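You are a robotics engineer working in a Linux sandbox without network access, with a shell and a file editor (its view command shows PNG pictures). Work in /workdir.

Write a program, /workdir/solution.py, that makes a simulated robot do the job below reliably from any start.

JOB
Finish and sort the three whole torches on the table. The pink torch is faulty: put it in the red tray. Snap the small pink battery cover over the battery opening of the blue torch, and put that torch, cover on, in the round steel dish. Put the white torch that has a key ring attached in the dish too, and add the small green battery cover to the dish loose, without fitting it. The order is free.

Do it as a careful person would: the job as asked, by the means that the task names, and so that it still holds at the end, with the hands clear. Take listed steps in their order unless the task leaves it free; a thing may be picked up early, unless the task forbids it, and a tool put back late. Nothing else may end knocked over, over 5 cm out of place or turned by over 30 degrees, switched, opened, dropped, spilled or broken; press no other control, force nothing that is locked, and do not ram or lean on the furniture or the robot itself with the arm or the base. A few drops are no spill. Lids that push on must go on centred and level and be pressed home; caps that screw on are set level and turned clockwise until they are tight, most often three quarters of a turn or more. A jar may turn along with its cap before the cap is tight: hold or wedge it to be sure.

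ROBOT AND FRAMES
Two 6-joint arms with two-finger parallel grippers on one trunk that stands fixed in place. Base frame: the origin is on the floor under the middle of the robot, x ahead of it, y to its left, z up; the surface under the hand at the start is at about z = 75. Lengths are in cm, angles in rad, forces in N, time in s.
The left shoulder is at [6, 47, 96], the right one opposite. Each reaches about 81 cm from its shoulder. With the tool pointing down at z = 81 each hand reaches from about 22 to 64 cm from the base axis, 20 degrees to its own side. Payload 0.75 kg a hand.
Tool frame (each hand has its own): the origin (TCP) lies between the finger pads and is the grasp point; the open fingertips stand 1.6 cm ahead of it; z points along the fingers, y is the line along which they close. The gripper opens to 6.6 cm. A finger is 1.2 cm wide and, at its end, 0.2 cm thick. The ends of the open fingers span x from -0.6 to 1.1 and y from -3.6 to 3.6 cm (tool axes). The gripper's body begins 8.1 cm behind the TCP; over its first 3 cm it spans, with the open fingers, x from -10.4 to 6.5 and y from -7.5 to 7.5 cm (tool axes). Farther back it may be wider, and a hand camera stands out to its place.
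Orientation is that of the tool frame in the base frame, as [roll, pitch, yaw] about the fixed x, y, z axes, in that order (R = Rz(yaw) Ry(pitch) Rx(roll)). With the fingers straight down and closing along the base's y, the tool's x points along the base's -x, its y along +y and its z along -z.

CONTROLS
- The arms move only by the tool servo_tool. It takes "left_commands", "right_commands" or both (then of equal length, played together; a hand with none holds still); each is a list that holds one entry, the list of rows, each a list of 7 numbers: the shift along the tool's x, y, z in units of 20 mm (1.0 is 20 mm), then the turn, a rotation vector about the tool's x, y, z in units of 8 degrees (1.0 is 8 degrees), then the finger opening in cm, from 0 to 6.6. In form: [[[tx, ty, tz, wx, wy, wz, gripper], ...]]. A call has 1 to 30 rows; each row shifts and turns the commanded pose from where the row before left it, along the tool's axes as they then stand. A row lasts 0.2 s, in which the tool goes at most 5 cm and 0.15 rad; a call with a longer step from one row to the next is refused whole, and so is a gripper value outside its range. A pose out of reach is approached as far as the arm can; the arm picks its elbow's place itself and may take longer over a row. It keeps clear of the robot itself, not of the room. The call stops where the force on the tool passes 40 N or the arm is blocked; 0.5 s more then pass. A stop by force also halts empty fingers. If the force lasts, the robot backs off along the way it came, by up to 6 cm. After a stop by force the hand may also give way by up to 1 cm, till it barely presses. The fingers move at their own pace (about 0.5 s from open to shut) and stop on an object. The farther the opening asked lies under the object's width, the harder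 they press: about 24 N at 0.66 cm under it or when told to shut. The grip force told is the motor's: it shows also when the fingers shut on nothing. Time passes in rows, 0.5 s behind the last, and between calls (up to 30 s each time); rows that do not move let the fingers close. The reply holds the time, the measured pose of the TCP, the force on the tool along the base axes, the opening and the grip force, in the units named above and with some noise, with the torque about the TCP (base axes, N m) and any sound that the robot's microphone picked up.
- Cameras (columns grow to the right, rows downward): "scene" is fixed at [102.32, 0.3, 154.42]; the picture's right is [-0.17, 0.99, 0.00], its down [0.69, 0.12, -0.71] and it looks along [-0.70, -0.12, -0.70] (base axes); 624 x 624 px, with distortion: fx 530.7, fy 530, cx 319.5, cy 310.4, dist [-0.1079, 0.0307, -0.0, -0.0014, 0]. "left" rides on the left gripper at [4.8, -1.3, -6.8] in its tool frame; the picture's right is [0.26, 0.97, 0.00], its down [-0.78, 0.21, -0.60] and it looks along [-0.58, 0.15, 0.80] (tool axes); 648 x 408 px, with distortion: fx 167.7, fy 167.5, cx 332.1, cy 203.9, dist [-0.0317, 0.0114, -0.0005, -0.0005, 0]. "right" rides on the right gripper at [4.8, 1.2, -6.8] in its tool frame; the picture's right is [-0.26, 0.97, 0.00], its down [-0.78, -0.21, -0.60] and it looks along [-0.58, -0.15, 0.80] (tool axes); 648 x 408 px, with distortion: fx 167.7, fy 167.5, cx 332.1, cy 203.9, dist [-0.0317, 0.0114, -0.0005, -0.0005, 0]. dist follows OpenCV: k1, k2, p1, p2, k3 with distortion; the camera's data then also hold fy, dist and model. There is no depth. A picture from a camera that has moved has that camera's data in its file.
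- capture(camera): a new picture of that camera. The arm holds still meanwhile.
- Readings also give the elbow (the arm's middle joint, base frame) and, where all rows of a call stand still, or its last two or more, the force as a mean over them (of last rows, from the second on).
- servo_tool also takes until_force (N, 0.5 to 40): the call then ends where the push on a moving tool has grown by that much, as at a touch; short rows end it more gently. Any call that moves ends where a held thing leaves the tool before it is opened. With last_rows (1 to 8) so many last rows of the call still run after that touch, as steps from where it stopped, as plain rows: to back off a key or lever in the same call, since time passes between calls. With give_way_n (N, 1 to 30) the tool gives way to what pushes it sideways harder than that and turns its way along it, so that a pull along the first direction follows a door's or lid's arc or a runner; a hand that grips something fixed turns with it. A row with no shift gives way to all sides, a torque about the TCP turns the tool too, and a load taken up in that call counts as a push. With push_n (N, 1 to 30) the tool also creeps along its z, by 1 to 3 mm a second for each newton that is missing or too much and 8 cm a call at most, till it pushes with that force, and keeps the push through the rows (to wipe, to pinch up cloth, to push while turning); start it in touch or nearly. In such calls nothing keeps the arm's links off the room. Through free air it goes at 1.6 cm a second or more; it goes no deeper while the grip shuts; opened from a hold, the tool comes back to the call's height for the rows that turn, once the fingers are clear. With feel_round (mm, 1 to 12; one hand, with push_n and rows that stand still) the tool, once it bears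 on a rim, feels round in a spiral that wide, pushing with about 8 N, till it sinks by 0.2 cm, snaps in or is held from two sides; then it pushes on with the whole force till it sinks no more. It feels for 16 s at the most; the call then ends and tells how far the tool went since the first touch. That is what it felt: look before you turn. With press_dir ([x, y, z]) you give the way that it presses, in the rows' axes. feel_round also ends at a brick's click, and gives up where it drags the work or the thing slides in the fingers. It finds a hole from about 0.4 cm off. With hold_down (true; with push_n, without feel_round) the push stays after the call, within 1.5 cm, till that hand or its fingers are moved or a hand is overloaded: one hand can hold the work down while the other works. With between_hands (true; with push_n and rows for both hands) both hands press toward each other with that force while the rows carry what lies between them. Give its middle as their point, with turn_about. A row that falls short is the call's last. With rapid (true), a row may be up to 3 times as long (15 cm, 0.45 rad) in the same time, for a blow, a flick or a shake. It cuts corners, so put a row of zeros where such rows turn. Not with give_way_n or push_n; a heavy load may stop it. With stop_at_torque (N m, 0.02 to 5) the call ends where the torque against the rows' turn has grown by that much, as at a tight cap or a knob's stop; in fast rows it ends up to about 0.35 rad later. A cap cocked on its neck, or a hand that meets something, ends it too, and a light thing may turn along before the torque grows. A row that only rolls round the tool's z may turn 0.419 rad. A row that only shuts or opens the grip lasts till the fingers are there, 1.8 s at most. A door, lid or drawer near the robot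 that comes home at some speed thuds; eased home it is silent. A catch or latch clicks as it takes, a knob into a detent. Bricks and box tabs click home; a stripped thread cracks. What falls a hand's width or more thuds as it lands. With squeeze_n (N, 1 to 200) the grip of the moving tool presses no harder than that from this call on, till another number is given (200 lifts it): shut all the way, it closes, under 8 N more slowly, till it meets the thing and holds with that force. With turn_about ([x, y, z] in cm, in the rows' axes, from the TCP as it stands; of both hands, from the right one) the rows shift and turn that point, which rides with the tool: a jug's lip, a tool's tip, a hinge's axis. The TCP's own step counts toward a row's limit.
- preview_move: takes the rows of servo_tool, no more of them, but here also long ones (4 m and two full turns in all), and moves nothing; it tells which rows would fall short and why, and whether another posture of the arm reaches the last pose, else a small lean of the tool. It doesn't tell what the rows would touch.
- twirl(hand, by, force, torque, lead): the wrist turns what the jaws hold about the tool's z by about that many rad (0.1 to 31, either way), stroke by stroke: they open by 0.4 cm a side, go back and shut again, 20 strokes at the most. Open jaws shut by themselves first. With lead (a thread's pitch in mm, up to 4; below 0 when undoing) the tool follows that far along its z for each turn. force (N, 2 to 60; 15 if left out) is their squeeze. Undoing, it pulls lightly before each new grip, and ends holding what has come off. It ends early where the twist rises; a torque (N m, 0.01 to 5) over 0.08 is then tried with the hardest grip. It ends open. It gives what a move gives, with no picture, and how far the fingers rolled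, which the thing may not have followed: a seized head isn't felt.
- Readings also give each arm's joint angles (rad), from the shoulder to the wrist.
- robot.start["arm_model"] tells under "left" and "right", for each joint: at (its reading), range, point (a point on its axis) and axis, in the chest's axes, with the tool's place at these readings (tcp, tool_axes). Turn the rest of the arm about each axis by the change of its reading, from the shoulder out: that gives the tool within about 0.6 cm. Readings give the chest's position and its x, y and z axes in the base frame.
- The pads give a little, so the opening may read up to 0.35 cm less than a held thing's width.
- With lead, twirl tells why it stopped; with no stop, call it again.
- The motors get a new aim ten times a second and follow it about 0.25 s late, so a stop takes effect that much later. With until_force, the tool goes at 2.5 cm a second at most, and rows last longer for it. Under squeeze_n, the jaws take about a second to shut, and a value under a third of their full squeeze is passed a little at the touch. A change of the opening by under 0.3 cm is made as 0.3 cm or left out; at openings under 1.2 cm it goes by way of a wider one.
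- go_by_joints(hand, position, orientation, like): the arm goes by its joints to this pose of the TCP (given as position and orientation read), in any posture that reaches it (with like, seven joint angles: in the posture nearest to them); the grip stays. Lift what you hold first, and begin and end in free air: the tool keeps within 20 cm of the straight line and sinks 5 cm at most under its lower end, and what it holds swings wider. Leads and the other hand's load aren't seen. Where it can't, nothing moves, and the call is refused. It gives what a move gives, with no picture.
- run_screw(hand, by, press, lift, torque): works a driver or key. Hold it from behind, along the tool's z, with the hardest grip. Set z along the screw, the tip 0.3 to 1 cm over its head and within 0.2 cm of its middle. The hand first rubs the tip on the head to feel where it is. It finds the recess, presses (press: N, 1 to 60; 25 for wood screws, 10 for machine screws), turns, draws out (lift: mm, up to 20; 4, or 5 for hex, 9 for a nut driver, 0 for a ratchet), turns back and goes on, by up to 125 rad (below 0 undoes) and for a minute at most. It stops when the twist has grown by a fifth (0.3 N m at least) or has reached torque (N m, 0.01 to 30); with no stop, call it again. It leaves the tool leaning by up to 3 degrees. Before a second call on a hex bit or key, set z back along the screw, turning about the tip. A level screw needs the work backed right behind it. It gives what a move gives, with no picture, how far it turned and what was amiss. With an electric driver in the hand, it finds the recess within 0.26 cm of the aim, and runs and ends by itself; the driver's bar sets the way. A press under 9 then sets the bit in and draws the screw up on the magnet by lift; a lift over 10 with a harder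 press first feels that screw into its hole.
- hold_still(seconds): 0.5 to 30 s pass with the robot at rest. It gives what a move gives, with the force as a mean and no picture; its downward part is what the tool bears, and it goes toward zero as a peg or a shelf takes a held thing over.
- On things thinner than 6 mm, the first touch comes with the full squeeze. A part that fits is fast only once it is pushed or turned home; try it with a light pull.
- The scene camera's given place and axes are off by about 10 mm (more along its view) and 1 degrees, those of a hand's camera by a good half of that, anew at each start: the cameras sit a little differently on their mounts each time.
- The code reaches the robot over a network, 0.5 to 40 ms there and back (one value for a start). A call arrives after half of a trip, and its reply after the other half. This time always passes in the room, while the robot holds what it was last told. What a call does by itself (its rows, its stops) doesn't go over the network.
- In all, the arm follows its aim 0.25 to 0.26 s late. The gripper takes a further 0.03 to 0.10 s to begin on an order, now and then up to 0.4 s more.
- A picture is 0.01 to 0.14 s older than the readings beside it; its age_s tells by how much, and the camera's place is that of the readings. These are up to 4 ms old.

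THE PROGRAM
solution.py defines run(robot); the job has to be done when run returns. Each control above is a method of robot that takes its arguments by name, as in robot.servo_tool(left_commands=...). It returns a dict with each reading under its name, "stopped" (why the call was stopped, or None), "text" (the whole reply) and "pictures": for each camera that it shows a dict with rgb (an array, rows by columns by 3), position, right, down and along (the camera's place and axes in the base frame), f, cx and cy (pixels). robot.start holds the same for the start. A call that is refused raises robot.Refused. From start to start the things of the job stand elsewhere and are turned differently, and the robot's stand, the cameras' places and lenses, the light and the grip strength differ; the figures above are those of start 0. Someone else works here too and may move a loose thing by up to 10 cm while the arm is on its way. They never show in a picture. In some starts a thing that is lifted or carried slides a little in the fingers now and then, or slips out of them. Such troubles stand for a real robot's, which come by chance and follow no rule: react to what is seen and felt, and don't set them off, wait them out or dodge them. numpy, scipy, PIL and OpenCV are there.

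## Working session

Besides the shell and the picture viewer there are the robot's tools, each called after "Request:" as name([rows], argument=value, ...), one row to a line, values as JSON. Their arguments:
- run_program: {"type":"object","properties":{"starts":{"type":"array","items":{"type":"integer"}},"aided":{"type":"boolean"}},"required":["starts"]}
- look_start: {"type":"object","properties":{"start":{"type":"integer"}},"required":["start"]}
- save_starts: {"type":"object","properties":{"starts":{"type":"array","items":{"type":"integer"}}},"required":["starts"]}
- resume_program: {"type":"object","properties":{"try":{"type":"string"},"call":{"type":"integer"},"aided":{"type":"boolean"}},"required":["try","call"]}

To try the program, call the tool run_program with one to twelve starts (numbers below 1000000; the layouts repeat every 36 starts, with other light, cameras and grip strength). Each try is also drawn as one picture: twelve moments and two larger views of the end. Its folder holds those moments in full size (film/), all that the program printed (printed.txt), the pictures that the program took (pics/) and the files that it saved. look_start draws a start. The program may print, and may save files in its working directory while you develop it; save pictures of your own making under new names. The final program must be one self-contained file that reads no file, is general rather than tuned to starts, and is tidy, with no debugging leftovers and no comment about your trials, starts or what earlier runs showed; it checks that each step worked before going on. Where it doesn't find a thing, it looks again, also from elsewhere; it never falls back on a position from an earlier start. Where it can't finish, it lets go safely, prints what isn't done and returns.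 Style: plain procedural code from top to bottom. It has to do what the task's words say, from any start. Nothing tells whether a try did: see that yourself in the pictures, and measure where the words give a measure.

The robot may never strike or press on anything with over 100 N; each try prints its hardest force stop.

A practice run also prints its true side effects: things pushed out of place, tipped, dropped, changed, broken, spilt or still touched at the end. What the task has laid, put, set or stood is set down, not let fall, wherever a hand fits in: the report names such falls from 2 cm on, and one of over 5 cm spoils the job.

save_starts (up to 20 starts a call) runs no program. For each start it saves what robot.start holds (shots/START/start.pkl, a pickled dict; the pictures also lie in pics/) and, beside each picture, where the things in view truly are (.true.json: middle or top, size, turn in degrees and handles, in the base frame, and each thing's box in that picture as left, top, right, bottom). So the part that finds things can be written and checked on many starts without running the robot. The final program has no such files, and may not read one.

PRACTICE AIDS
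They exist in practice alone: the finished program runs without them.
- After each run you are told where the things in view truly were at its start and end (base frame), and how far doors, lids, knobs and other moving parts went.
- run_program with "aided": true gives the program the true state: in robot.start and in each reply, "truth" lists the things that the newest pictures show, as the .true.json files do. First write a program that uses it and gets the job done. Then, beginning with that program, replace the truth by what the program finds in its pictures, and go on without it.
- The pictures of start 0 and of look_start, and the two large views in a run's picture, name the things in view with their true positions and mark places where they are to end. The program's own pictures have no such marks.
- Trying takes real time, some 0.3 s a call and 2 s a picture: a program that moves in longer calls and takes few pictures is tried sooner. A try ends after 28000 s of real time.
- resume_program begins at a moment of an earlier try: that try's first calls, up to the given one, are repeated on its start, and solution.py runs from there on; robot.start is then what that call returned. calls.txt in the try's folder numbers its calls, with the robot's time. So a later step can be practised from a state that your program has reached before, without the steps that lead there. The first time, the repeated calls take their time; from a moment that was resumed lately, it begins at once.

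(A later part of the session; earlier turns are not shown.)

```bash
cd /workdir; cat dev/reg.py dev/fing.py dev/shape.py dev/models.py
```

```text
# ---------------------------------------------------------------- locating cameras by the table's print

def print_of(view):
    """The warm print of the table against its cool ground; glare and grey things cancel out."""
    if "print" not in view:
        rgb = view["rgb"].astype(np.float32)
        view["print"] = cv2.GaussianBlur(np.clip(rgb[..., 0] - rgb[..., 2], -30, 110), (0, 0), 0.6)
    return view["print"]


def top_view(view, grid):
    """The print seen from straight above, and the size (cm) of a pixel there: infinite where unseen."""
    pixels = project(view, grid)
    cell = grid[1, 0, 0] - grid[0, 0, 0]
    du, dv = np.gradient(pixels[..., 0], cell), np.gradient(pixels[..., 1], cell)
    area = np.abs(du[0] * dv[1] - du[1] * dv[0])
    spread = np.sqrt(du[0] ** 2 + du[1] ** 2 + dv[0] ** 2 + dv[1] ** 2)
    coarse = spread / np.maximum(area, 1e-6)
    seen = inside(view, pixels)
    if "hidden" in view:
        seen &= sample(view["hidden"], pixels) == 0
    image = sample(print_of(view), pixels)
    image = image - cv2.GaussianBlur(image, (0, 0), 1.5 / cell)
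    return image, np.where(seen, coarse, np.inf)


def match_views(view, other, search):
    """Pixel pairs that show the same bit of table in both views, looked for within `search` cm."""
    height = min(view["pose"][2, 3], other["pose"][2, 3]) - TABLE
    cell = float(np.clip(height / 130, 0.08, 0.2))
    lower = view if view["pose"][2, 3] < other["pose"][2, 3] else other
    middle = lower["pose"][:2, 3] + 0.4 * height * lower["pose"][:2, 2]
    count = int(2 * min(2.0 * height, 45) / cell)
    grid = level_grid(middle - count * cell / 2, (count, count), cell, TABLE)
    image, coarse = top_view(view, grid)
    other_image, other_coarse = top_view(other, grid)
    half, reach = 16, int(search / cell) + 2
    window = np.ones((2 * half + 1, 2 * half + 1), np.uint8)
    usable = cv2.erode((np.maximum(coarse, other_coarse) < 0.6).astype(np.uint8), window)
    here, there = [], []
    for i in range(half + reach, count - half - reach, 18):
        for j in range(half + reach, count - half - reach, 18):
            patch = image[i - half:i + half + 1, j - half:j + half + 1]
            if not usable[i, j] or patch.std() < 5:
                continue
            wide = half + reach
            score = cv2.matchTemplate(other_image[i - wide:i + wide + 1, j - wide:j + wide + 1], patch,
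                                      cv2.TM_CCOEFF_NORMED)
            a, b = np.unravel_index(score.argmax(), score.shape)
            if score[a, b] < 0.65 or not (0 < a < 2 * reach and 0 < b < 2 * reach):
                continue
            peak = score[a - 1:a + 2, b - 1:b + 2].astype(float)
            mixed = (peak[0, 0] + peak[2, 2] - peak[0, 2] - peak[2, 0]) / 4
            bend = -np.array([[peak[0, 1] + peak[2, 1] - 2 * peak[1, 1], mixed],
                              [mixed, peak[1, 0] + peak[1, 2] - 2 * peak[1, 1]]])
            weak, strong = np.linalg.eigvalsh(bend)
            if weak < 0.1 * strong or weak <= 0:
                continue
            fine = np.linalg.solve(bend, [(peak[2, 1] - peak[0, 1]) / 2, (peak[1, 2] - peak[1, 0]) / 2])
            here.append(grid[i, j])
            there.append(grid[i, j] + cell * np.array([a - reach + fine[0], b - reach + fine[1], 0]))
    if not here:
        return np.zeros((0, 2)), np.zeros((0, 2))
    return project(view, np.array(here)), project(other, np.array(there))


def transfer_errors(view, pose, other_pose, pixels, other_rays):
    """How far (px) table points seen by another camera land from their matches in the view."""
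    return project(view, on_level(other_pose, other_rays, TABLE), pose) - pixels


def robust(errors, scale):
    """Errors rescaled so that their squares add up to a Cauchy loss."""
    size2 = (errors ** 2).sum(-1, keepdims=True) / scale ** 2 + 1e-9
    return (errors / scale * np.sqrt(np.log1p(size2) / size2)).ravel()


def locate(view, others, search):
    """Refines the view's pose against views already located; returns how many matches agree with it."""
    agreeing = 0
    for reach, scale in ((search, 3.0), (min(search, 1.0), 1.0), (0.3, 0.5)):
        pixels, points = [], []
        for other in others:
            here, there = match_views(view, other, reach)
            if len(here):
                pixels.append(here)
                points.append(on_level(other["pose"], rays(other, there), TABLE))
        if sum(map(len, pixels)) < 10:
            return 0
        pixels, points = np.vstack(pixels), np.vstack(points)
        start, first = view["pose"], np.zeros(6)
        if reach > 1.0:
            found, spin, shift, _ = cv2.solvePnPRansac(points, pixels, view["lens"], view["dist"],
                                                       iterationsCount=1000, reprojectionError=3.0,
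                                                       flags=cv2.SOLVEPNP_SQPNP)
            if found:
                first = gap(start, inv(frame(shift.ravel(), turn(spin.ravel()))))
            if np.linalg.norm(first[:3]) > 6 or np.linalg.norm(first[3:]) > 0.25:
                first = np.zeros(6)

        def misfit(step):
            errors = project(view, points, nudged(start, step)) - pixels
            return np.r_[robust(errors, scale), step[:3] / 2, step[3:] / 0.1]

        view["pose"] = nudged(start, least_squares(misfit, first, x_scale=[1, 1, 1, .05, .05, .05], method="lm").x)
        agreeing = int((np.linalg.norm(project(view, points) - pixels, axis=1) < 1.0).sum())
    return agreeing


def adjust(views, slack):
    """Refines all poses together, so that the table comes out level; slack holds each view's
    likely distance from its given pose (cm and rad)."""
    pairs = []
    for i, view in enumerate(views):
        for j in range(i):
            here, there = match_views(view, views[j], 0.4)
            if len(here) >= 10:
                pairs.append((i, j, here, there, rays(view, here), rays(views[j], there)))
    for _ in range(8):
        normal, slope = np.zeros((6 * len(views),) * 2), np.zeros(6 * len(views))
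        for i, view in enumerate(views):
            weight = np.repeat(slack[i], 3) ** -2.0
            normal[6 * i:6 * i + 6, 6 * i:6 * i + 6] += np.diag(weight)
            slope[6 * i:6 * i + 6] += weight * gap(view["given"], view["pose"])
        for i, j, here, there, rays_here, rays_there in pairs:
            def errors(step):
                one, two = nudged(views[i]["pose"], step[:6]), nudged(views[j]["pose"], step[6:])
                forth = transfer_errors(views[i], one, two, here, rays_there)
                back = transfer_errors(views[j], two, one, there, rays_here)
                return forth, back

            forth, back = errors(np.zeros(12))
            coarser = ((forth ** 2).sum(1) < (back ** 2).sum(1))[:, None]
            now = np.where(coarser, forth, back)
            weight = np.repeat(1 / (0.3 ** 2 + (now ** 2).sum(1)), 2) / 4
            jacobian = np.array([(np.where(coarser, *errors(step)) - now).ravel() / 1e-5
                                 for step in np.eye(12) * 1e-5]).T
            index = np.r_[6 * i:6 * i + 6, 6 * j:6 * j + 6]
            normal[np.ix_(index, index)] += jacobian.T @ (weight[:, None] * jacobian)
            slope[index] += jacobian.T @ (weight * now.ravel())
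        for view, step in zip(views, np.linalg.solve(normal, -slope).reshape(-1, 6)):
            view["pose"] = nudged(view["pose"], step)
    return pairs


# ---------------------------------------------------------------- where a hand camera sits on its gripper

# Outline of the finger on the tool's +y side with the jaws shut, as its camera sees it: up the outer
# edge to the tip, across the tip's end, and down the far edge of the pad (tool frame, cm).
FINGER_OUTLINE = np.array([[0.947, 1.365, -1.0], [0.507, 0.043, 1.6], [-0.507, 0.017, 1.6], [-2.12, 0.445, -3.0]])
TIP = 1.6               # the fingertips stand this far ahead of the tool's origin


def finger_edges(opening):
    """Points along both fingers' outlines, a second point a little further along each, and the finger's side."""
    points, onward, sides = [], [], []
    for side in (-1, 1):
        corners = (FINGER_OUTLINE + [0, opening / 2, 0]) * [1, side, 1]
        for first, second, count in zip(corners, corners[1:], (16, 6, 16)):
            for part in np.linspace(0.22, 0.85, count):
                points.append(first + part * (second - first))
                onward.append(first + (part + 0.01) * (second - first))
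                sides.append(side)
    return np.array(points), np.array(onward), np.array(sides)


def edge_normals(view, pose, edges):
    """Pixels of the finger edges, and the directions in the picture that lead off the fingers."""
    pixels = project(view, edges[0], pose)
    along = project(view, edges[1], pose) - pixels
    along /= np.linalg.norm(along, axis=1, keepdims=True)
    return pixels, np.c_[-along[:, 1], along[:, 0]] * edges[2][:, None]


def steepest_rise(image, pixels, normals, reach):
    """For each pixel, how far along its normal the image rises most steeply, and by how much per pixel."""
    offsets = np.arange(-reach - 2, reach + 2.01, 0.25)
    profiles = sample(image, pixels[:, None] + normals[:, None] * offsets[:, None])
    slopes = gaussian_filter1d(profiles, 3, axis=1, order=1, mode="nearest")[:, 7:-7] * 4
    best, rows = slopes[:, 1:-1].argmax(1) + 1, np.arange(len(pixels))
    before, peak, after = (slopes[rows, best + shift] for shift in (-1, 0, 1))
    fine = np.clip((after - before) / np.maximum(2 * (2 * peak - before - after), 1e-6), -1, 1)
    return offsets[7:-7][best] + 0.25 * fine, peak


def fit_mount(shots, given):
    """The camera's pose in the tool frame from (view, opening) pairs that show the dark fingers against
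    something lighter, and the share of their edges that it explains."""
    images = [view["rgb"].astype(np.float32).mean(2) for view, _ in shots]
    edges = [finger_edges(opening) for _, opening in shots]
    span = np.arange(-2.55, 2.56, 0.17)
    shifts = np.stack(np.meshgrid(span, span[6:-6], span), -1).reshape(-1, 3)
    contrast = np.zeros(len(shifts))
    for (view, _), image, edge in zip(shots, images, edges):
        normals = edge_normals(view, given, edge)[1][::2]
        pixels = project(view, edge[0][::2] - shifts[:, None], given)
        soft = cv2.GaussianBlur(np.clip(image, 40, 160), (0, 0), 2.5)
        contrast += (sample(soft, pixels + 3 * normals) - sample(soft, pixels - 3 * normals)).sum(1)
    mount = nudged(given, np.r_[shifts[contrast.argmax()], 0, 0, 0])
    for reach in (6, 3, 2):
        found = []
        for (view, _), image, edge in zip(shots, images, edges):
            pixels, normals = edge_normals(view, mount, edge)
            offsets, strength = steepest_rise(image, pixels, normals, reach)
            found.append((view, edge[0], pixels + normals * offsets[:, None], normals, strength > 4))

        def misses(step):
            return np.concatenate([(((project(view, points, nudged(given, step)) - seen) * normals).sum(1)
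                                    + step[6])[clear] for view, points, seen, normals, clear in found])

        step = least_squares(lambda step: np.r_[robust(misses(step)[:, None], 0.4), step[3:6] / 0.004, step[6] / 0.2],
                             np.r_[gap(given, mount), 0], x_scale=[1, 1, 1, .05, .05, .05, 5]).x
        mount = nudged(given, step)
    return mount, (np.abs(misses(step)) < 0.8).sum() / sum(len(edge[0]) for edge in edges)


# ---------------------------------------------------------------- shapes and their outlines in a picture

def make_shape(sections, squareness, window=()):
    """A body given by its cross-sections (x, half width, bottom, top), and the corners of a dark window in it."""
    sections = np.array(sections, float)
    arc = np.r_[0, np.cumsum(np.linalg.norm(np.diff(sections, axis=0), axis=1))]
    x, half, bottom, top = PchipInterpolator(arc, sections)(np.linspace(0, arc[-1], 48)).T[:, :, None]
    around = np.arange(-1, 34) * np.pi / 16
    cos, sin = (np.sign(c) * np.abs(c) ** (2 / squareness) for c in (np.cos(around), np.sin(around)))
    points = np.stack([x + 0 * cos, half * cos, (top + bottom) / 2 + (top - bottom) / 2 * sin], -1)
    normals = np.cross(np.gradient(points, axis=1), np.gradient(points, axis=0))
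    points, normals = points[:, 1:-1], normals[:, 1:-1]
    normals /= np.linalg.norm(normals, axis=-1, keepdims=True) + 1e-12
    ends = np.ones_like(normals[:1]) * [1, 0, 0]
    return {"points": np.vstack([points[:1], points, points[-1:]]), "normals": np.vstack([-ends, normals, ends]),
            "window": along_edges([*window, *window[:1]], 0.07), "skin": points[np.r_[0:47:3, 47], ::2].reshape(-1, 3),
            "parts": [(1.0, points[np.r_[first:min(first + 6, 47):2, min(first + 6, 47)], ::2].reshape(-1, 3))
                      for first in range(0, 47, 6)]}


def make_vessel(rim, floor, wall_shade):
    """An open vessel given by the corners of its rim and of its floor, anticlockwise from above."""
    rings = np.linspace(floor, rim, 8)
    count = int(np.linalg.norm(rings[-1, 1] - rings[-1, 0]) / 0.4) + 1
    return {"points": np.zeros((0, 0, 3)), "normals": np.zeros((0, 0, 3)), "window": along_edges([*rim, rim[0]], 0.4),
            "skin": np.linspace(rings, np.roll(rings, 1, axis=1), count, endpoint=False).reshape(-1, 3),
            "parts": [(wall_shade, rings[-1]), (1.0, rings[0])]}


def along_edges(corners, spacing):
    """Points along a chain of straight edges, clear of the corners, each with the edge's direction."""
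    found = [np.zeros((0, 6))]
    for first, second in zip(np.array(corners), np.array(corners)[1:]):
        length = np.linalg.norm(second - first)
        parts = np.linspace(0.2, 0.8, int(0.6 * length / spacing) + 2)[:, None]
        found.append(np.c_[first + parts * (second - first), np.ones_like(parts) * (second - first) / length])
    return np.vstack(found)


def outline(shape, pose, view):
    """The edges of a shape, in its own frame, as the camera sees them: points and directions."""
    eye = carry(inv(pose), view["pose"][:3, 3])
    facing = ((shape["points"] - eye) * shape["normals"]).sum(-1)
    both, found = np.concatenate([shape["points"], shape["normals"]], -1), []
    for here, there in ((np.s_[:-1], np.s_[1:]), (np.s_[:, :-1], np.s_[:, 1:])):
        turning = facing[here] * facing[there] < 0
        part = (facing[here] / (facing[here] - facing[there] + 1e-12))[turning][:, None]
        found.append(both[here][turning] * (1 - part) + both[there][turning] * part)
    found = np.vstack(found)
    along = np.cross(found[:, 3:], found[:, :3] - eye)
    along /= np.linalg.norm(along, axis=1, keepdims=True) + 1e-9
    return np.vstack([np.c_[found[:, :3], along], shape["window"]])


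def edge_pixels(view, pose, edges):
    """Pixels of edge points, and the directions in the picture that lead off the thing."""
    pixels = project(view, carry(pose, edges[:, :3]))
    along = project(view, carry(pose, edges[:, :3] + 0.02 * edges[:, 3:])) - pixels
    along /= np.linalg.norm(along, axis=1, keepdims=True) + 1e-9
    return pixels, np.c_[-along[:, 1], along[:, 0]]


def fit_pose(shape, pose, views, image_of, slack, reaches=(6, 3, 2, 2)):
    """Moves a shape, within its slack, onto the edges at which image_of(view) falls off.
    Returns the pose and the share of the outline that was found."""
    start, step, slack = pose, np.zeros(6), np.array(slack, float)
    images = [-image_of(view) for view in views]
    for reach in reaches:
        found, count = [], 0
        for view, image in zip(views, images):
            edges = outline(shape, pose, view)
            pixels, normals = edge_pixels(view, pose, edges)
            offsets, strength = steepest_rise(image, pixels, normals, reach)
            clear = (strength > 10) & inside(view, pixels, 3)
            found.append((view, edges[clear, :3], (pixels + normals * offsets[:, None])[clear], normals[clear]))
            count += len(edges)

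        def misses(step):
            return np.concatenate([((project(view, carry(nudged(start, step), points)) - seen) * normals).sum(1)
                                   for view, points, seen, normals in found])

        step = least_squares(lambda step: np.r_[robust(misses(step)[:, None], 0.2 * reach) / 2, step / slack],
                             step, x_scale=[1, 1, 1, .3, .3, .3], method="lm").x
        pose = nudged(start, step)
    return pose, (np.abs(misses(step)) < 0.8).sum() / max(count, 1)


# ---------------------------------------------------------------- the things

# Cross-sections (x, half width, bottom, top) in cm. A torch's x runs from its tail to its lens and its z
# through the battery opening; a cover's x runs from its round end, with the screw hole, to its square end.
TORCH_SECTIONS = [(-3.15, 0.1, -0.18, 0.19), (-3.0, 0.5, -0.66, 0.83), (-2.6, 0.84, -1.16, 1.33),
                  (-2.0, 1.07, -1.44, 1.64), (-1.2, 1.18, -1.52, 1.76), (-0.4, 1.17, -1.54, 1.74),
                  (0.3, 1.06, -1.35, 1.5), (0.8, 1.03, -1.0, 1.21), (1.3, 1.145, -1.0, 1.27),
                  (2.2, 1.3, -1.11, 1.37), (3.15, 1.3, -1.3, 1.44)]
COVER_SECTIONS = [(-1.8, 0.03, 0.01, 0.07), (-1.7, 0.33, -0.03, 0.2), (-1.4, 0.52, -0.04, 0.25),
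                  (-0.8, 0.62, -0.1, 0.36), (0.0, 0.635, -0.1, 0.38), (1.0, 0.615, -0.08, 0.35),
                  (1.65, 0.57, -0.04, 0.29), (1.8, 0.35, -0.04, 0.23)]
OPENING = [(-1.777, 0.414, 1.53), (-0.169, 0.414, 1.53), (-0.169, -0.414, 1.53), (-1.777, -0.414, 1.53)]
TORCH = make_shape(TORCH_SECTIONS, 2.25)
OPEN_TORCH = make_shape(TORCH_SECTIONS, 2.25, OPENING)
COVER = make_shape(COVER_SECTIONS, 2.6)
STANDING = frame([0, 0, 1.5], turn([0, np.radians(7), 0]))      # a torch on its narrow side
SEAT = frame([-1.02, 0, 1.6])                                    # the fitted cover in the torch's frame


def on_table(x, y, yaw):
    return frame([x, y, TABLE], turn([0, 0, yaw]))


def bright_blue(view):
    return view["rgb"][..., 2].astype(np.float32)


def pinkness(view):
    return view["rgb"].astype(np.float32) @ np.float32([1.5, -3, 1.5])


def redness(view):
    return view["rgb"].astype(np.float32) @ np.float32([1, -1, 0])


def circle(radius, z):
    return [(radius * np.cos(angle), radius * np.sin(angle), z) for angle in np.arange(36) * np.pi / 18]


def oblong(length, width, z):
    return [(x * length / 2, y * width / 2, z) for x, y in ((1, 1), (-1, 1), (-1, -1), (1, -1))]


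DISH = make_vessel(circle(5.95, 3.3), circle(4.55, 0.1), 0.4)
TRAY = make_vessel(oblong(11.7, 13.7, 3.4), oblong(10, 12, 0), 1.0)
LYING = [frame([0, 0, 1.2], turn([roll, 0, 0])) for roll in (1.7, -1.7)]
ON_LENS = frame([0, 0, 3.15], turn([0, np.pi / 2, 0]))
ALL_ROUND = np.radians(np.arange(0, 360, 15))


def make_things():
    """What is known of each thing beforehand; its pose is None until it has been seen."""
    torch = {"shape": TORCH, "rests": [STANDING, *LYING], "yaws": ALL_ROUND, "length": 6.3, "level": 1.4, "cell": 0.22,
             "image": bright_blue, "waist": [-1.1, 0, 0.1], "flat": False}
    cover = {"shape": COVER, "rests": [np.eye(4)], "yaws": ALL_ROUND, "length": 3.6, "level": 0.2, "cell": 0.16,
             "image": bright_blue, "waist": [-0.2, 0, 0.15], "flat": True}
    vessel = {"rests": [np.eye(4)], "level": 3.3, "cell": 0.3}
    things = {"dish": dict(vessel, shape=DISH, colour="white", yaws=ALL_ROUND[:1], length=13, image=bright_blue),
              "tray": dict(vessel, shape=TRAY, colour="red", yaws=ALL_ROUND[:12], length=17, image=redness),
              "pink torch": dict(torch, colour="pink"), "blue torch": dict(torch, colour="blue"),
              "white torch": dict(torch, colour="white"),
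              "pink cover": dict(cover, colour="pink"), "green cover": dict(cover, colour="green")}
    return {name: dict(thing, name=name, pose=None, misses=[]) for name, thing in things.items()}
```

```bash
cd /workdir; cat dev/col.py dev/find.py dev/see.py dev/spy.py
```

```text
# ---------------------------------------------------------------- colours

GROUND = np.array([56, 57, 63.0])           # the table's dark ground in neutral light
HUES = [("white", 240, 241, 239), ("white", 244, 244, 233), ("blue", 198, 228, 246), ("blue", 140, 180, 215), ("pink", 245, 211, 228),
        ("pink", 215, 160, 185), ("pink", 150, 90, 112), ("green", 140, 224, 166), ("green", 80, 165, 105),
        ("red", 232, 100, 88), ("red", 175, 50, 42), ("other", 240, 230, 192), ("other", 125, 105, 80),
        ("other", 100, 130, 205), ("other", 100, 170, 50), ("other", 100, 160, 160)]


def colour_cast(view):
    """The tint of the picture, from the darker half of the table's ground."""
    pixels = project(view, level_grid((20, -45), (100, 180), 0.5, TABLE))
    seen = sample(cv2.blur(view["rgb"].astype(np.float32), (3, 3)), pixels)[inside(view, pixels)]
    if len(seen) < 100:
        return np.ones(3)
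    coolness = (seen[:, 2] - seen[:, 0]) / (seen.sum(1) + 30)
    low, high = np.quantile(coolness, [0.7, 0.92])
    cast = np.median(seen[(coolness >= low) & (coolness <= high)], axis=0) / GROUND
    return cast / cast.mean()


def colour_masks(view):
    """For each colour, how light the picture is where it has that colour; "burnt" is too bright to tell."""
    if "masks" not in view:
        rgb = cv2.GaussianBlur(view["rgb"].astype(np.float32), (0, 0), 0.6) + 1
        cast, misses = colour_cast(view), []
        for _, *hue in HUES:
            hue = np.float32(hue * cast)
            expected = rgb[..., hue.argmin(), None] * (hue / hue.min())
            misses.append(np.log(np.minimum(expected, 255) / rgb).std(-1) + (expected[..., hue.argmax()] > 380))
        misses[0] -= 0.004
        misses[1] -= 0.006
        names = np.array([hue[0] for hue in HUES])[np.argmin(misses, axis=0)]
        light = np.clip((rgb.max(-1) - 85) / 170, 0, 1)
        view["masks"] = {name: light * (names == name) for name in ("white", "blue", "pink", "green", "red", "other")}
        view["masks"]["burnt"] = view["masks"]["white"] * (rgb.max(-1) > 245)
    return view["masks"]


# ---------------------------------------------------------------- finding things

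def silhouette(shape, pose, eye, level, cell, half):
    """How a shape looks from the eye, drawn on a level in a grid of that cell size round the shape's origin."""
    image = np.zeros((2 * half + 1,) * 2, np.uint8)
    for shade, points in shape["parts"]:
        outward = carry(pose, points) - eye
        flat = (eye + outward * ((level - eye[2]) / outward[:, 2:]))[:, :2] - pose[:2, 3]
        hull = cv2.convexHull(np.int32((flat[:, ::-1] / cell + half) * 16))
        cv2.fillConvexPoly(image, hull, int(255 * shade), cv2.LINE_8, 4)
    return image.astype(np.float32) / 255


def match_silhouettes(view, thing, middle, reach):
    """How well the thing's colour and silhouette match within reach (cm) of a place.
    Returns a grid of places, and the scores by way of resting, yaw and place."""
    masks, colour, cell = colour_masks(view), thing["colour"], thing["cell"]
    level, half = TABLE + thing["level"], int(0.5 * thing["length"] / cell) + 10
    count = np.int32(np.multiply(reach, [1, 1]) / cell) + half
    grid = level_grid(np.array(middle[:2]) - count * cell, 2 * count + 1, cell, level)
    pixels = project(view, grid)
    seen = np.float32(inside(view, pixels))
    own = sample(masks[colour], pixels) * seen
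    image = own if colour in ("white", "red") else own + sample(masks["burnt"], pixels) * seen
    spot = (int(thing["length"] / 2 / cell),) * 2
    tinted = cv2.blur(own, spot) > 0.12 * cv2.blur(image, spot)
    disc = cv2.getStructuringElement(cv2.MORPH_ELLIPSE, (9, 9))
    scores = []
    for rest in thing["rests"]:
        for yaw in thing["yaws"]:
            drawn = silhouette(thing["shape"], on_table(*middle[:2], yaw) @ rest, view["pose"][:3, 3], level, cell, half)
            near = cv2.dilate(np.float32(drawn > 0), disc)
            near /= near.sum()
            drawn -= (drawn * near).sum()
            mean, square, product = (cv2.filter2D(source, -1, kernel) for source, kernel in
                                     ((image, near), (image ** 2, near), (image, drawn * near)))
            spread = np.sqrt((np.maximum(square - mean ** 2, 0) + 0.01) * (drawn ** 2 * near).sum())
            scores.append((tinted * product / spread)[half:-half, half:-half])
    grid = grid[half:-half, half:-half, :2]
    return grid, np.reshape(scores, (len(thing["rests"]), len(thing["yaws"]), *grid.shape[:2]))


def identify(view, thing, place):
    """The thing's pose near a place, either end first and resting in any of its ways, and its merit (0 to 1)."""
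    grid, scores = match_silhouettes(view, thing, place, 1.5)
    yaws, found = thing["yaws"], []
    best_yaw = yaws[scores.max((0, 2, 3)).argmax()]
    for rest, by_yaw in zip(thing["rests"], scores):
        for end in (0, np.pi):
            options = by_yaw * (np.cos(yaws - best_yaw - end) > 0.8)[:, None, None]
            k, i, j = np.unravel_index(options.argmax(), options.shape)
            if options[k, i, j] > max(scores.max() - 0.15, 0):
                pose, share = refit(view, thing, on_table(*grid[i, j], yaws[k]) @ rest)
                found.append(((options[k, i, j] + share) / 2, pose))
    return max(found, key=lambda pair: pair[0], default=(0, None))


def refit(view, thing, pose):
    """A thing's pose on the table brought onto its outline, and the share of the outline that was found."""
    size = view["lens"][0, 0] / np.linalg.norm(view["pose"][:3, 3] - pose[:3, 3])
    return fit_pose(thing["shape"], pose, [view], thing["image"], [1, 1, 0.03, 0.02, 0.02, 0.3],
                    (max(0.5 * size, 3), 3, 2, 2))


def search(view, thing, middle, reach):
    """The likeliest poses of the thing within reach of a place, with their merits, best first."""
    grid, scores = match_silhouettes(view, thing, middle, reach)
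    best, found = scores.max((0, 1)), []
    least = max(best.max() - 0.15, 0.45)
    while best.max() > least and len(found) < 4:
        place = grid[np.unravel_index(best.argmax(), best.shape)]
        best[np.linalg.norm(grid - place, axis=-1) < 0.7 * thing["length"]] = 0
        found.append(identify(view, thing, place))
    return sorted((pair for pair in found if pair[0] > 0.55), key=lambda pair: -pair[0])


# ---------------------------------------------------------------- looking with a hand

def snap_view(arm):
    """A picture from the hand's camera, posed as the arm believes."""
    view = make_view(arm["robot"].capture(camera=arm["side"])["pictures"][arm["side"]])
    arm["read"] = view["given"] @ inv(arm["given mount"])
    solved = solve_joints(arm["chain"], arm["read"], arm["joints"])
    arm["joints"] = arm["joints"] if solved is None else solved
    view["given"], view["pose"] = arm["read"] @ arm["mount"], tool_pose(arm) @ arm["mount"]
    return view


def look(world, arm):
    """A picture located on the table's print, which also tells where the tool truly is."""
    view = snap_view(arm)
    believed = view["pose"]
    nearest = min(world["map"][1:], key=lambda other: np.linalg.norm(other["pose"][:2, 3] - believed[:2, 3]))
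    for search in (1.5, 4.0):
        view["pose"] = believed
        view["located"] = locate(view, [world["map"][0], nearest], search) >= 25
        if view["located"]:
            arm["drift"] = gap(arm["read"], view["pose"] @ inv(arm["mount"]))
            return view
    view["pose"] = believed
    return view


def scene_view(world):
    view = make_view(world["robot"].capture(camera="scene")["pictures"]["scene"])
    view["pose"] = world["map"][0]["pose"]
    return view


def park(arm):
    """Takes a hand up and aside, where it hides nothing from the scene camera."""
    place = hand([28, 36 if arm["side"] == "left" else -38, 100], 0)
    if np.linalg.norm(gap(tool_pose(arm), place)[:3]) > 4:
        now = tool_pose(arm)
        clear = raised(now, max(TABLE + 14 - now[2, 3], 0.1))
        if not move(arm, clear, place):
            move(arm, place)


def calibrate(arm):
    """Finds the camera's place on the gripper from the fingers, held up against the wall."""
    side = 1 if arm["side"] == "left" else -1
    move(arm, hand([48, 20 * side, 103], -0.55 * side, [0.85, -0.52 * side]))
    shots = []
    for opening in (2.5, WIDE):
        set_grip(arm, opening)
        shots.append((snap_view(arm), arm["opening"]))
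    arm["mount"], share = fit_mount(shots, arm["given mount"])
    return share


def survey(world):
    """Calibrates both hands, and ties pictures from them and from the scene camera into one map."""
    scene = make_view(world["robot"].start["pictures"]["scene"])
    views = [scene]
    for arm, side in zip(world["arms"], (1, -1)):
        move(arm, hand([30, 24 * side, 102], 0))
    for arm, side in zip(world["arms"], (1, -1)):
        calibrate(arm)
        for x, y, z in ((46, 16, 95), (32, 8, 92), (32, 30, 95)):
            move(arm, hand([x, y * side, z], -0.5 * side))
            view = snap_view(arm)
            if locate(view, [scene], 6) >= 30:
                views.append(view)
        park(arm)
    adjust(views, [(0.8, 0.012)] + [(1.0, 0.08)] * (len(views) - 1))
    world["map"] = views


# ---- development only
import pickle, time, os, traceback
np.set_printoptions(suppress=True,linewidth=220,precision=2)
LOG=[]; OUT=open('trace.txt','w')
def fmt(a):
    if isinstance(a,tuple): return ' '.join(map(fmt,a))
    if isinstance(a,np.ndarray) and a.shape==(4,4): return '<%s %s>'%(a[:3,3],np.degrees(Rotation.from_matrix(a[:3,:3]).as_euler('xyz')).round(0))
    if isinstance(a,np.ndarray) and a.shape==(6,): return str(np.r_[a[:3],np.degrees(a[3:]).round(1)])
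    return str(a)
def trace(*a): print(len(LOG)-1,*map(fmt,a),file=OUT,flush=True)
def log(tag,r,**extra):
    d={k:v for k,v in r.items() if k not in('pictures',)}
    d['pictures']={c:{k:(cv2.imencode('.png',v)[1] if k=='rgb' else v) for k,v in p.items()} for c,p in r.get('pictures',{}).items()}
    d['tag']=tag; d.update(extra); LOG.append(d)
class Spy:
    def __init__(s,robot): s.robot=robot; s.start=robot.start; s.Refused=robot.Refused; log('start',robot.start)
    def __getattr__(s,name):
        def f(**k):
            r=getattr(s.robot,name)(**k); log(name,r,args=k)
            ex=[l for l in r['text'].split('\n') if not l.startswith(('left_','right_','chest','clock','left joints','right joints','taken','stops so far'))]
            if ex: trace('!!',' | '.join(ex)[:200])
            if r.get('truth') and name=='capture' and k['camera']!='scene':
                p=np.array(r['pictures'][k['camera']]['position'][:2])
                trace('      T',[(t['name'][:3],*t['centre'],t['yaw'],t['tilt']) for t in r['truth'] if t['name'] in('covered torch','torch','battery cover') and np.linalg.norm(p-t['centre'][:2])<11])
            return r
        return f
VIEWS={}; WORLD=[]
_look,_survey,_run=look,survey,run
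def look(world,arm):
    v=_look(world,arm); VIEWS[len(LOG)-1]=dict(pose=v['pose'],mount=arm['mount'],located=v['located'],load=arm['load'] and arm['load']['pose']); return v
def survey(world):
    _survey(world); WORLD.append(world); trace('map',len(world['map']))
def run(robot):
    t=time.time()
    try: _run(Spy(robot))
    except Exception: traceback.print_exc(); traceback.print_exc(file=OUT)
    trace('real time',round(time.time()-t))
    pickle.dump(LOG,open('log.pkl','wb'))
    pickle.dump(dict(views=VIEWS,map=[{k:w[k] for k in('rgb','lens','dist','pose','given')} for w in WORLD[0]['map']] if WORLD else None),open('views.pkl','wb'))
```

```bash
cd /workdir; cat dev/plan.py dev/act.py
```

```text
# ---------------------------------------------------------------- planning grips and places
# A grip style is (end, pitch, roll): the end of the thing toward which the hand's camera lies, the lean
# of the fingers toward the thing's +x, and their lean across it (rad).

TORCH_STYLES = [(end, pitch, roll) for end in (1, -1) for pitch in np.radians([0, 15, -15, 30, -30])
                for roll in np.radians([0, 8, -8, 15, -15, 21, -21, 26, -26, 30, -30, 34, -34])]
COVER_STYLES = [(end, pitch, 0) for end in (1, -1) for pitch in np.radians([0, 12, -12, 24, -24])]
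FROM_TAIL = [(1, np.radians(40), 0)]             # leaves the battery opening free for the other hand
FROM_SQUARE_END = [(-1, np.radians(-24), 0)]     # faces that grip
HOVER = 9.0                                      # how far back the hand looks before it takes a thing
CARRY = 4.7                                      # height of a carried thing's lowest point
OUT_OF_REACH = 100.0                             # the cost of a pose that can't be had
MIDDLE = np.array([31.0, -2.0])                  # both arms reach here with ease


def hand_points(opening):
    """Points on the fingers and on the gripper's body, in the tool frame."""
    fingers = [(x, side * (opening / 2 + y), TIP - back) for back in np.arange(0, 9.7, 0.6) for side in (-1, 1)
               for x in np.linspace(-0.5 - min(0.35 * back, 2), 0.5 + 0.17 * back, 3)
               for y in (0, min(0.2 + 0.45 * back, 3))]
    rail = [(x, y, -8.1) for x in (-4, -2, 0, 2.5) for y in np.linspace(-7.5, 7.5, 11)]
    housing = [(x, y, -8.1) for x in np.linspace(-10.4, 6.5, 13) for y in np.linspace(-3, 3, 5)]
    return np.array(fingers + rail + housing)


def heading(pose):
    return np.arctan2(pose[1, 0], pose[0, 0])


def is_on_lens(pose):
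    return pose[2, 0] < -0.7


def is_standing(pose):
    return pose[2, 2] > 0.8


def rest_of(pose):
    """How a thing rests, apart from where it is and where it points."""
    return inv(on_table(*pose[:2, 3], heading(pose))) @ pose


def make_grip(thing, pose, style):
    """The tool's pose in the thing's frame for a grip style, with the thing's width and the opening to come with."""
    rest = STANDING if is_on_lens(pose) else rest_of(pose)
    end, pitch, roll = style
    tool = frame(carry(rest, thing["waist"]), turn([roll, 0, 0]) @ hand(np.zeros(3), np.pi * (end > 0), [pitch, 0])[:3, :3])
    skin = thing["shape"]["skin"]
    width = np.ptp(carry(inv(tool) @ rest, skin[np.abs(skin[:, 0] - thing["waist"][0]) < 0.8])[:, 1])
    opening = width + 1.4 - abs(roll)
    tool = backed(tool, 0.7)
    lowest = carry(tool, [(x, y * (opening / 2 + 0.2), TIP) for x in (-0.5, 0.5) for y in (-1, 1)])[:, 2].min()
    tool = backed(tool, max((0 if thing["flat"] else 0.25 - 0.4 * abs(roll)) - lowest, 0) / -tool[2, 2])
    return {"tool": inv(rest) @ tool, "width": width, "opening": opening, "style": style}


def obstacles(world, *besides):
    """A search tree over the known things and the hands that hold one, besides those given."""
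    clouds = [np.zeros((1, 3))]
    for thing in world["things"].values():
        if thing["pose"] is not None and not any(thing is other for other in besides):
            clouds.append(carry(thing["pose"], thing["shape"]["skin"]))
    for arm in world["arms"]:
        if arm["load"] and not any(arm is other for other in besides):
            clouds.append(carry(tool_pose(arm), hand_points(arm["opening"])))
    return cKDTree(np.vstack(clouds))


def crowding(tree, points, margin):
    return float((np.maximum(1 - tree.query(points, distance_upper_bound=margin)[0] / margin, 0) ** 2).sum())


def pose_cost(arm, pose, points, tree):
    """How awkward a tool pose is: far out, crowded, or with the gripper's body over the table's outskirts."""
    body = carry(pose, points)
    on_trunk = (body[:, 0] < 18) & (body[:, 2] < 84.5)
    if stretch(arm, pose) > 0.985 or on_trunk.any() or body[points[:, 2] < -2, 2].min() < TABLE + 0.8:
        return OUT_OF_REACH
    outlying = np.linalg.norm(carry(pose, [-10, 0, -8])[:2] - MIDDLE) - np.linalg.norm(pose[:2, 3] - MIDDLE)
    return (max(stretch(arm, pose) - 0.89, 0) / 0.06) ** 2 + 0.02 * (outlying + 16) + crowding(tree, body, 1.0)


def cheapest(arm, options):
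    """Of (cost, tool poses, anything) the cheapest whose poses the joints can take, or None."""
    for option in sorted((option for option in options if option[0] < OUT_OF_REACH), key=lambda option: option[0]):
        if all(joints_for(arm, pose) is not None for pose in option[1]):
            return option
    return None


def best_grip(arm, thing, pose, styles, tree):
    """The cost of the best of these styles for taking a thing at a pose, and that grip."""
    options = []
    for style in styles:
        grip = make_grip(thing, pose, style)
        tool, points = pose @ grip["tool"], hand_points(grip["opening"])
        cost = pose_cost(arm, tool, points, tree) + (len(styles) > 1) * (3 * style[1] ** 2 + 10 * style[2] ** 2)
        if pose_cost(arm, backed(tool, HOVER), points, tree) < OUT_OF_REACH:
            options.append((cost, (tool, backed(tool, HOVER), raised(tool, CARRY)), grip))
    best = cheapest(arm, options)
    return (best[0], best[2]) if best else (OUT_OF_REACH, None)


def lowest_point(load, tool):
    return carry(tool @ load["pose"], load["thing"]["shape"]["skin"])[:, 2].min()


def free_spots(tree, count):
    """The roomiest places on the table that both arms reach."""
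    spots = level_grid((27, -16), (8, 15), 2.0, TABLE + 1).reshape(-1, 3)
    room = np.minimum(tree.query(spots)[0], 7) - 0.15 * np.linalg.norm(spots[:, :2] - MIDDLE, axis=1)
    chosen = []
    for _ in range(count):
        chosen.append(spots[room.argmax(), :2])
        room[np.linalg.norm(spots[:, :2] - chosen[-1], axis=1) < 3.5] = -np.inf
    return chosen


def place_on_table(world, arm, rest, next_cost):
    """The tool pose for setting the load down on a free spot; next_cost(pose, tree) rates it for what follows."""
    load = arm["load"]
    tree, points, options = obstacles(world, arm, load["thing"]), hand_points(arm["opening"] + 1.5), []
    for spot in free_spots(tree, 5):
        for yaw in ALL_ROUND:
            pose = on_table(*spot, yaw) @ rest
            tool = pose @ inv(load["pose"])
            cost = pose_cost(arm, tool, points, tree) + crowding(tree, carry(pose, load["thing"]["shape"]["skin"]), 2)
            cost += 0.1 * np.linalg.norm(gap(tool_pose(arm), tool)[3:]) + 0.03 * np.linalg.norm(spot - MIDDLE)
            if cost < 20:
                options.append((cost + min(next_cost(pose, tree), 30), (tool, raised(tool, CARRY)), pose))
    best = cheapest(arm, options)
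    return best[2] if best else None


def place_in_vessel(world, arm, vessel, aside):
    """The tool pose for setting the load down in a vessel, pointing away from the arm and `aside` (cm) of the
    middle, or None where the arm doesn't reach it."""
    load = arm["load"]
    tree, points, options = obstacles(world, arm, load["thing"]), hand_points(arm["opening"] + 0.6), []
    middle = vessel["pose"][:2, 3]
    outward = middle - arm["chain"]["points"][0, :2]
    outward /= np.linalg.norm(outward)
    across = np.array([-outward[1], outward[0]])
    yaw, lean = yaw_and_lean(load["level"])
    for swing in ALL_ROUND:
        for kept, extra in ((1, 0), (0.65, 0), (0.3, 0), (0.3, 0.15), (0.3, 0.3), (0, 0), (0, 0.45)):
            tool = hand(np.zeros(3), yaw + swing, kept * turn([0, 0, swing])[:2, :2] @ lean + extra * outward)
            pose = tool @ load["pose"]
            height = TABLE + 0.35 - lowest_point(load, tool)
            fall = height + pose[2, 3] - TABLE - load["thing"]["level"]
            astray = 3 * (pose[:2, 0] @ across) ** 2 + 0.15 * abs(wrapped(swing)) + 1.5 * max(fall - 0.4, 0) ** 2
            for step in ((0, 0), (0.8, 0), (-0.8, 0), (0, 0.6), (0, -0.6)) if astray < 6 else ():
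                spot = middle + step[0] * outward + (aside + step[1]) * across
                tool = frame([*(spot - pose[:2, 3]), height], tool[:3, :3])
                cost = pose_cost(arm, tool, points, tree) + astray + 0.3 * np.linalg.norm(step)
                cost += 0.3 * crowding(tree, carry(tool @ load["pose"], load["thing"]["shape"]["skin"]), 0.5)
                options.append((cost, (tool, raised(tool, CARRY)), None))
    best = cheapest(arm, options)
    return best[1][0] if best else None


# ---------------------------------------------------------------- finding, taking and setting down

def is_taken_for_another(world, thing, pose):
    """Whether a sighting is rather another thing, or a place where a close look has twice found nothing."""
    for other in world["things"].values():
        if other is not thing and other["pose"] is not None and "waist" in other and "waist" in thing:
            if other["length"] >= thing["length"] and np.linalg.norm(other["pose"][:2, 3] - pose[:2, 3]) < 2.2:
                return other["colour"] == thing["colour"] or thing["colour"] == "white"
    return sum(np.linalg.norm(place - pose[:2, 3]) < 2 for place in thing["misses"]) >= 2


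def sight(world, view, thing, middle=(46, -3), reach=(29, 47)):
    """Takes the thing's pose from a picture; tells whether it was there."""
    for merit, pose in search(view, thing, middle, reach):
        if merit > 0.62 and not is_taken_for_another(world, thing, pose):
            thing["pose"] = pose
            return True
    return False


def find(world, thing):
    """Looks for a thing all over the table: with the scene camera, then with the hands from several places."""
    free = [arm for arm in world["arms"] if not arm["load"]]
    for arm in free:
        park(arm)
    if sight(world, scene_view(world), thing):
        return True
    for arm in free:
        side = 1 if arm["side"] == "left" else -1
        for x, y in ((30, 26), (48, 22), (48, 4), (30, 6)):
            move(arm, hand([x, y * side, 98], -0.5 * side))
            if sight(world, look(world, arm), thing, (x + 6, (y - 3) * side), 17):
                park(arm)
                return True
        park(arm)
    thing["pose"] = None
    return False


def confirm(world, arm, thing):
    """Measures a thing from close above; forgets its pose if it isn't where it was thought to be."""
    view = look(world, arm)
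    if is_on_lens(thing["pose"]):
        pose, merit = refit(view, thing, thing["pose"])
    else:
        merit, pose = identify(view, thing, thing["pose"][:2, 3])
    trace("confirm", thing["name"], round(merit, 2), view["located"], pose)
    if merit < 0.6:
        thing["misses"].append(thing["pose"][:2, 3])
    thing["pose"] = pose if merit >= 0.6 else None
    return thing["pose"] is not None


def withdraw(arm):
    """Backs the open fingers away from where they are."""
    now = tool_pose(arm)
    if not move(arm, backed(now, 4), raised(backed(now, 6), 3)):
        move(arm, raised(tool_pose(arm), 8))


def still_holds(arm):
    """Whether the load is still between the fingers; if not, the hand is cleared and the thing counts as lost."""
    load = arm["load"]
    if load and arm["opening"] > 0.6 * load["width"]:
        load["thing"]["pose"] = tool_pose(arm) @ load["pose"]
        return True
    if load:
        trace("lost", load["thing"]["name"], arm["opening"])
        load["thing"]["pose"], arm["load"] = None, None
        set_grip(arm, 1.5)
        withdraw(arm)
    return False


def pick(world, arm, thing, styles):
    """Takes a thing in the best of the styles, looking at it again and again on the way; tells whether it is held."""
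    for other in world["arms"]:
        if other is not arm and not other["load"]:
            park(other)
    for glance in range(3):
        grip = best_grip(arm, thing, thing["pose"], styles, obstacles(world, thing))[1]
        if grip is None:
            return False
        hover = backed(thing["pose"] @ grip["tool"], HOVER)
        if glance and np.linalg.norm(gap(tool_pose(arm), hover) * [1, 1, 1, 10, 10, 10]) < 2.5:
            break
        arm["grip"] = grip["opening"]
        if not (move(arm, hover) and confirm(world, arm, thing)):
            return False
    trace("pick", arm["side"], thing["name"], np.degrees(grip["style"][1:]), grip["style"][0], round(grip["width"], 2))
    arm["grip"] = grip["opening"]
    for back in (3.5, 0.9 if thing["flat"] else 0.4):
        through = settle(arm, backed(thing["pose"] @ grip["tool"], back), moves=2)
        view = look(world, arm)
        pose, share = refit(view, thing, thing["pose"])
        trace(" near", through, view["located"], round(share, 2), pose)
        if not through or share < 0.4 or np.linalg.norm(pose[:3, 3] - thing["pose"][:3, 3]) > 0.8:
            thing["pose"] = None
            withdraw(arm)
            return False
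        thing["pose"] = pose
    tool = thing["pose"] @ grip["tool"]
    if thing["flat"]:
        settle(arm, raised(tool, 0.4), moves=2)
        move(arm, raised(tool, -0.3))
    else:
        settle(arm, tool, 0.1)
    trace(" at", gap(tool_pose(arm), tool))
    set_grip(arm, 0)
    held = inv(tool_pose(arm)) @ thing["pose"]
    held[1, 3] -= carry(held, thing["waist"])[1]
    arm["load"] = {"thing": thing, "pose": held, "width": grip["width"], "level": tool_pose(arm)}
    trace(" shut", arm["opening"], round(grip["width"], 2))
    if abs(arm["opening"] + 0.15 - grip["width"]) > 0.15 + 0.25 * grip["width"]:
        let_go(arm)
        thing["pose"] = None
    return still_holds(arm)


def let_go(arm):
    set_grip(arm, arm["opening"] + 0.7)
    arm["load"] = None
    withdraw(arm)


def measure_load(world, arm, shape=None, image=bright_blue):
    """Looks, and finds how the load lies in the fingers; returns the share of its outline that was found."""
    load, view = arm["load"], look(world, arm)
    in_hand = dict(view, pose=arm["mount"])
    fits = [fit_pose(shape or load["thing"]["shape"], start, [in_hand], image, [0.4, 0.08, 0.15, 0.1, 0.15, 0.1],
                     (10, 5, 3, 2, 2)) for start in (load["pose"],)]
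    pose, share = max(fits, key=lambda fit: fit[1])
    trace(" load", view["located"], round(share, 2), gap(load["pose"], pose))
    if share > 0.5:
        load["pose"] = pose
    return share


def carry_over(arm, goal):
    """Lifts the load and carries it to above a tool pose; tells whether it got there in the fingers."""
    now, load = tool_pose(arm), arm["load"]
    tilt = np.linalg.norm(now[2, :3] - goal[2, :3]) + np.sin(np.linalg.norm(gap(now, goal)[3:]) / 2) * np.hypot(*now[2, :2])
    lifted = [raised(pose, max(TABLE + CARRY - lowest_point(load, pose), 0)) for pose in (now, goal)]
    between = hand((lifted[0][:3, 3] + lifted[1][:3, 3]) / 2, 0)
    through = move(arm, *lifted)
    return still_holds(arm) and through


def set_down(world, arm, rest, next_cost=lambda pose, tree: 0):
    """Sets the load down on a free spot of the table, resting as given; tells whether that went as planned."""
    thing = arm["load"]["thing"]
    pose = place_on_table(world, arm, rest, next_cost)
    trace("set down", thing["name"], pose)
    if pose is None or not carry_over(arm, pose @ inv(arm["load"]["pose"])):
        return False
    for height in (1.0, 0.05):
        measure_load(world, arm)
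        settle(arm, raised(pose @ inv(arm["load"]["pose"]), height), 0.1)
        if not still_holds(arm):
            return False
    set_grip(arm, arm["opening"] + 0.4)
    let_go(arm)
    thing["misses"] = []
    return True


def put_back(world, arm):
    """Frees a hand by setting its load down, on a free spot or else right below."""
    if arm["load"]:
        load = arm["load"]
        if not set_down(world, arm, rest_of(load["level"] @ load["pose"])) and arm["load"]:
            move(arm, raised(tool_pose(arm), TABLE + 0.3 - lowest_point(load, tool_pose(arm))))
            let_go(arm)
            load["thing"]["pose"] = None


def get(world, thing, arms, styles, worst=6.0):
    """Gets a thing into one of these hands in one of these styles. Where that is too awkward, it is first
    set down elsewhere. Returns the arm that holds it, or None."""
    def wanted(pose, tree):
        return min(best_grip(arm, thing, pose, styles, tree)[0] for arm in arms)

    any_style = COVER_STYLES if thing["flat"] else TORCH_STYLES
    for relays in range(3):
        if thing["pose"] is None and not find(world, thing):
            return None
        tree = obstacles(world, thing)
        costs = [best_grip(arm, thing, thing["pose"], styles, tree)[0] for arm in arms]
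        free = [arm for arm in world["arms"] if not arm["load"]]
        relay_costs = [best_grip(arm, thing, thing["pose"], any_style, tree)[0] for arm in free]
        trace("get", thing["name"], np.round(costs, 1), np.round(relay_costs, 1))
        if min(costs) < min(min(relay_costs) + worst * (relays + 1), OUT_OF_REACH):
            arm = arms[np.argmin(costs)]
            return arm if pick(world, arm, thing, styles) else None
        arm = free[np.argmin(relay_costs)]
        if not pick(world, arm, thing, any_style):
            return None
        if not set_down(world, arm, rest_of(thing["pose"]), wanted if len(styles) < 5 else lambda pose, tree: 0):
            put_back(world, arm)
            return None
    return None


def put_in(world, arm, vessel, aside):
    """Sets the load down in a vessel, which is looked at again just before; tells whether it was let go there."""
    thing, goal = arm["load"]["thing"], None
    for _ in range(4):
        if vessel["pose"] is None and not find(world, vessel):
            return False
        goal, known = place_in_vessel(world, arm, vessel, aside), vessel["pose"]
        trace("put in", thing["name"], goal)
        if goal is None or not carry_over(arm, goal):
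            return False
        if not sight(world, scene_view(world), vessel, known[:2, 3], 13):
            carry_over(arm, frame([*(MIDDLE - goal[:2, 3]), 0]) @ goal)
            vessel["pose"] = None
        elif np.linalg.norm(vessel["pose"][:2, 3] - known[:2, 3]) < 0.6:
            break
        if not still_holds(arm):
            return False
    else:
        return False
    look(world, arm)
    move(arm, raised(goal, 3.8), raised(goal, 1.2))
    look(world, arm)
    settle(arm, goal, 0.25, 2)
    if not still_holds(arm):
        return False
    trace(" at", gap(tool_pose(arm), goal))
    let_go(arm)
    return True
```

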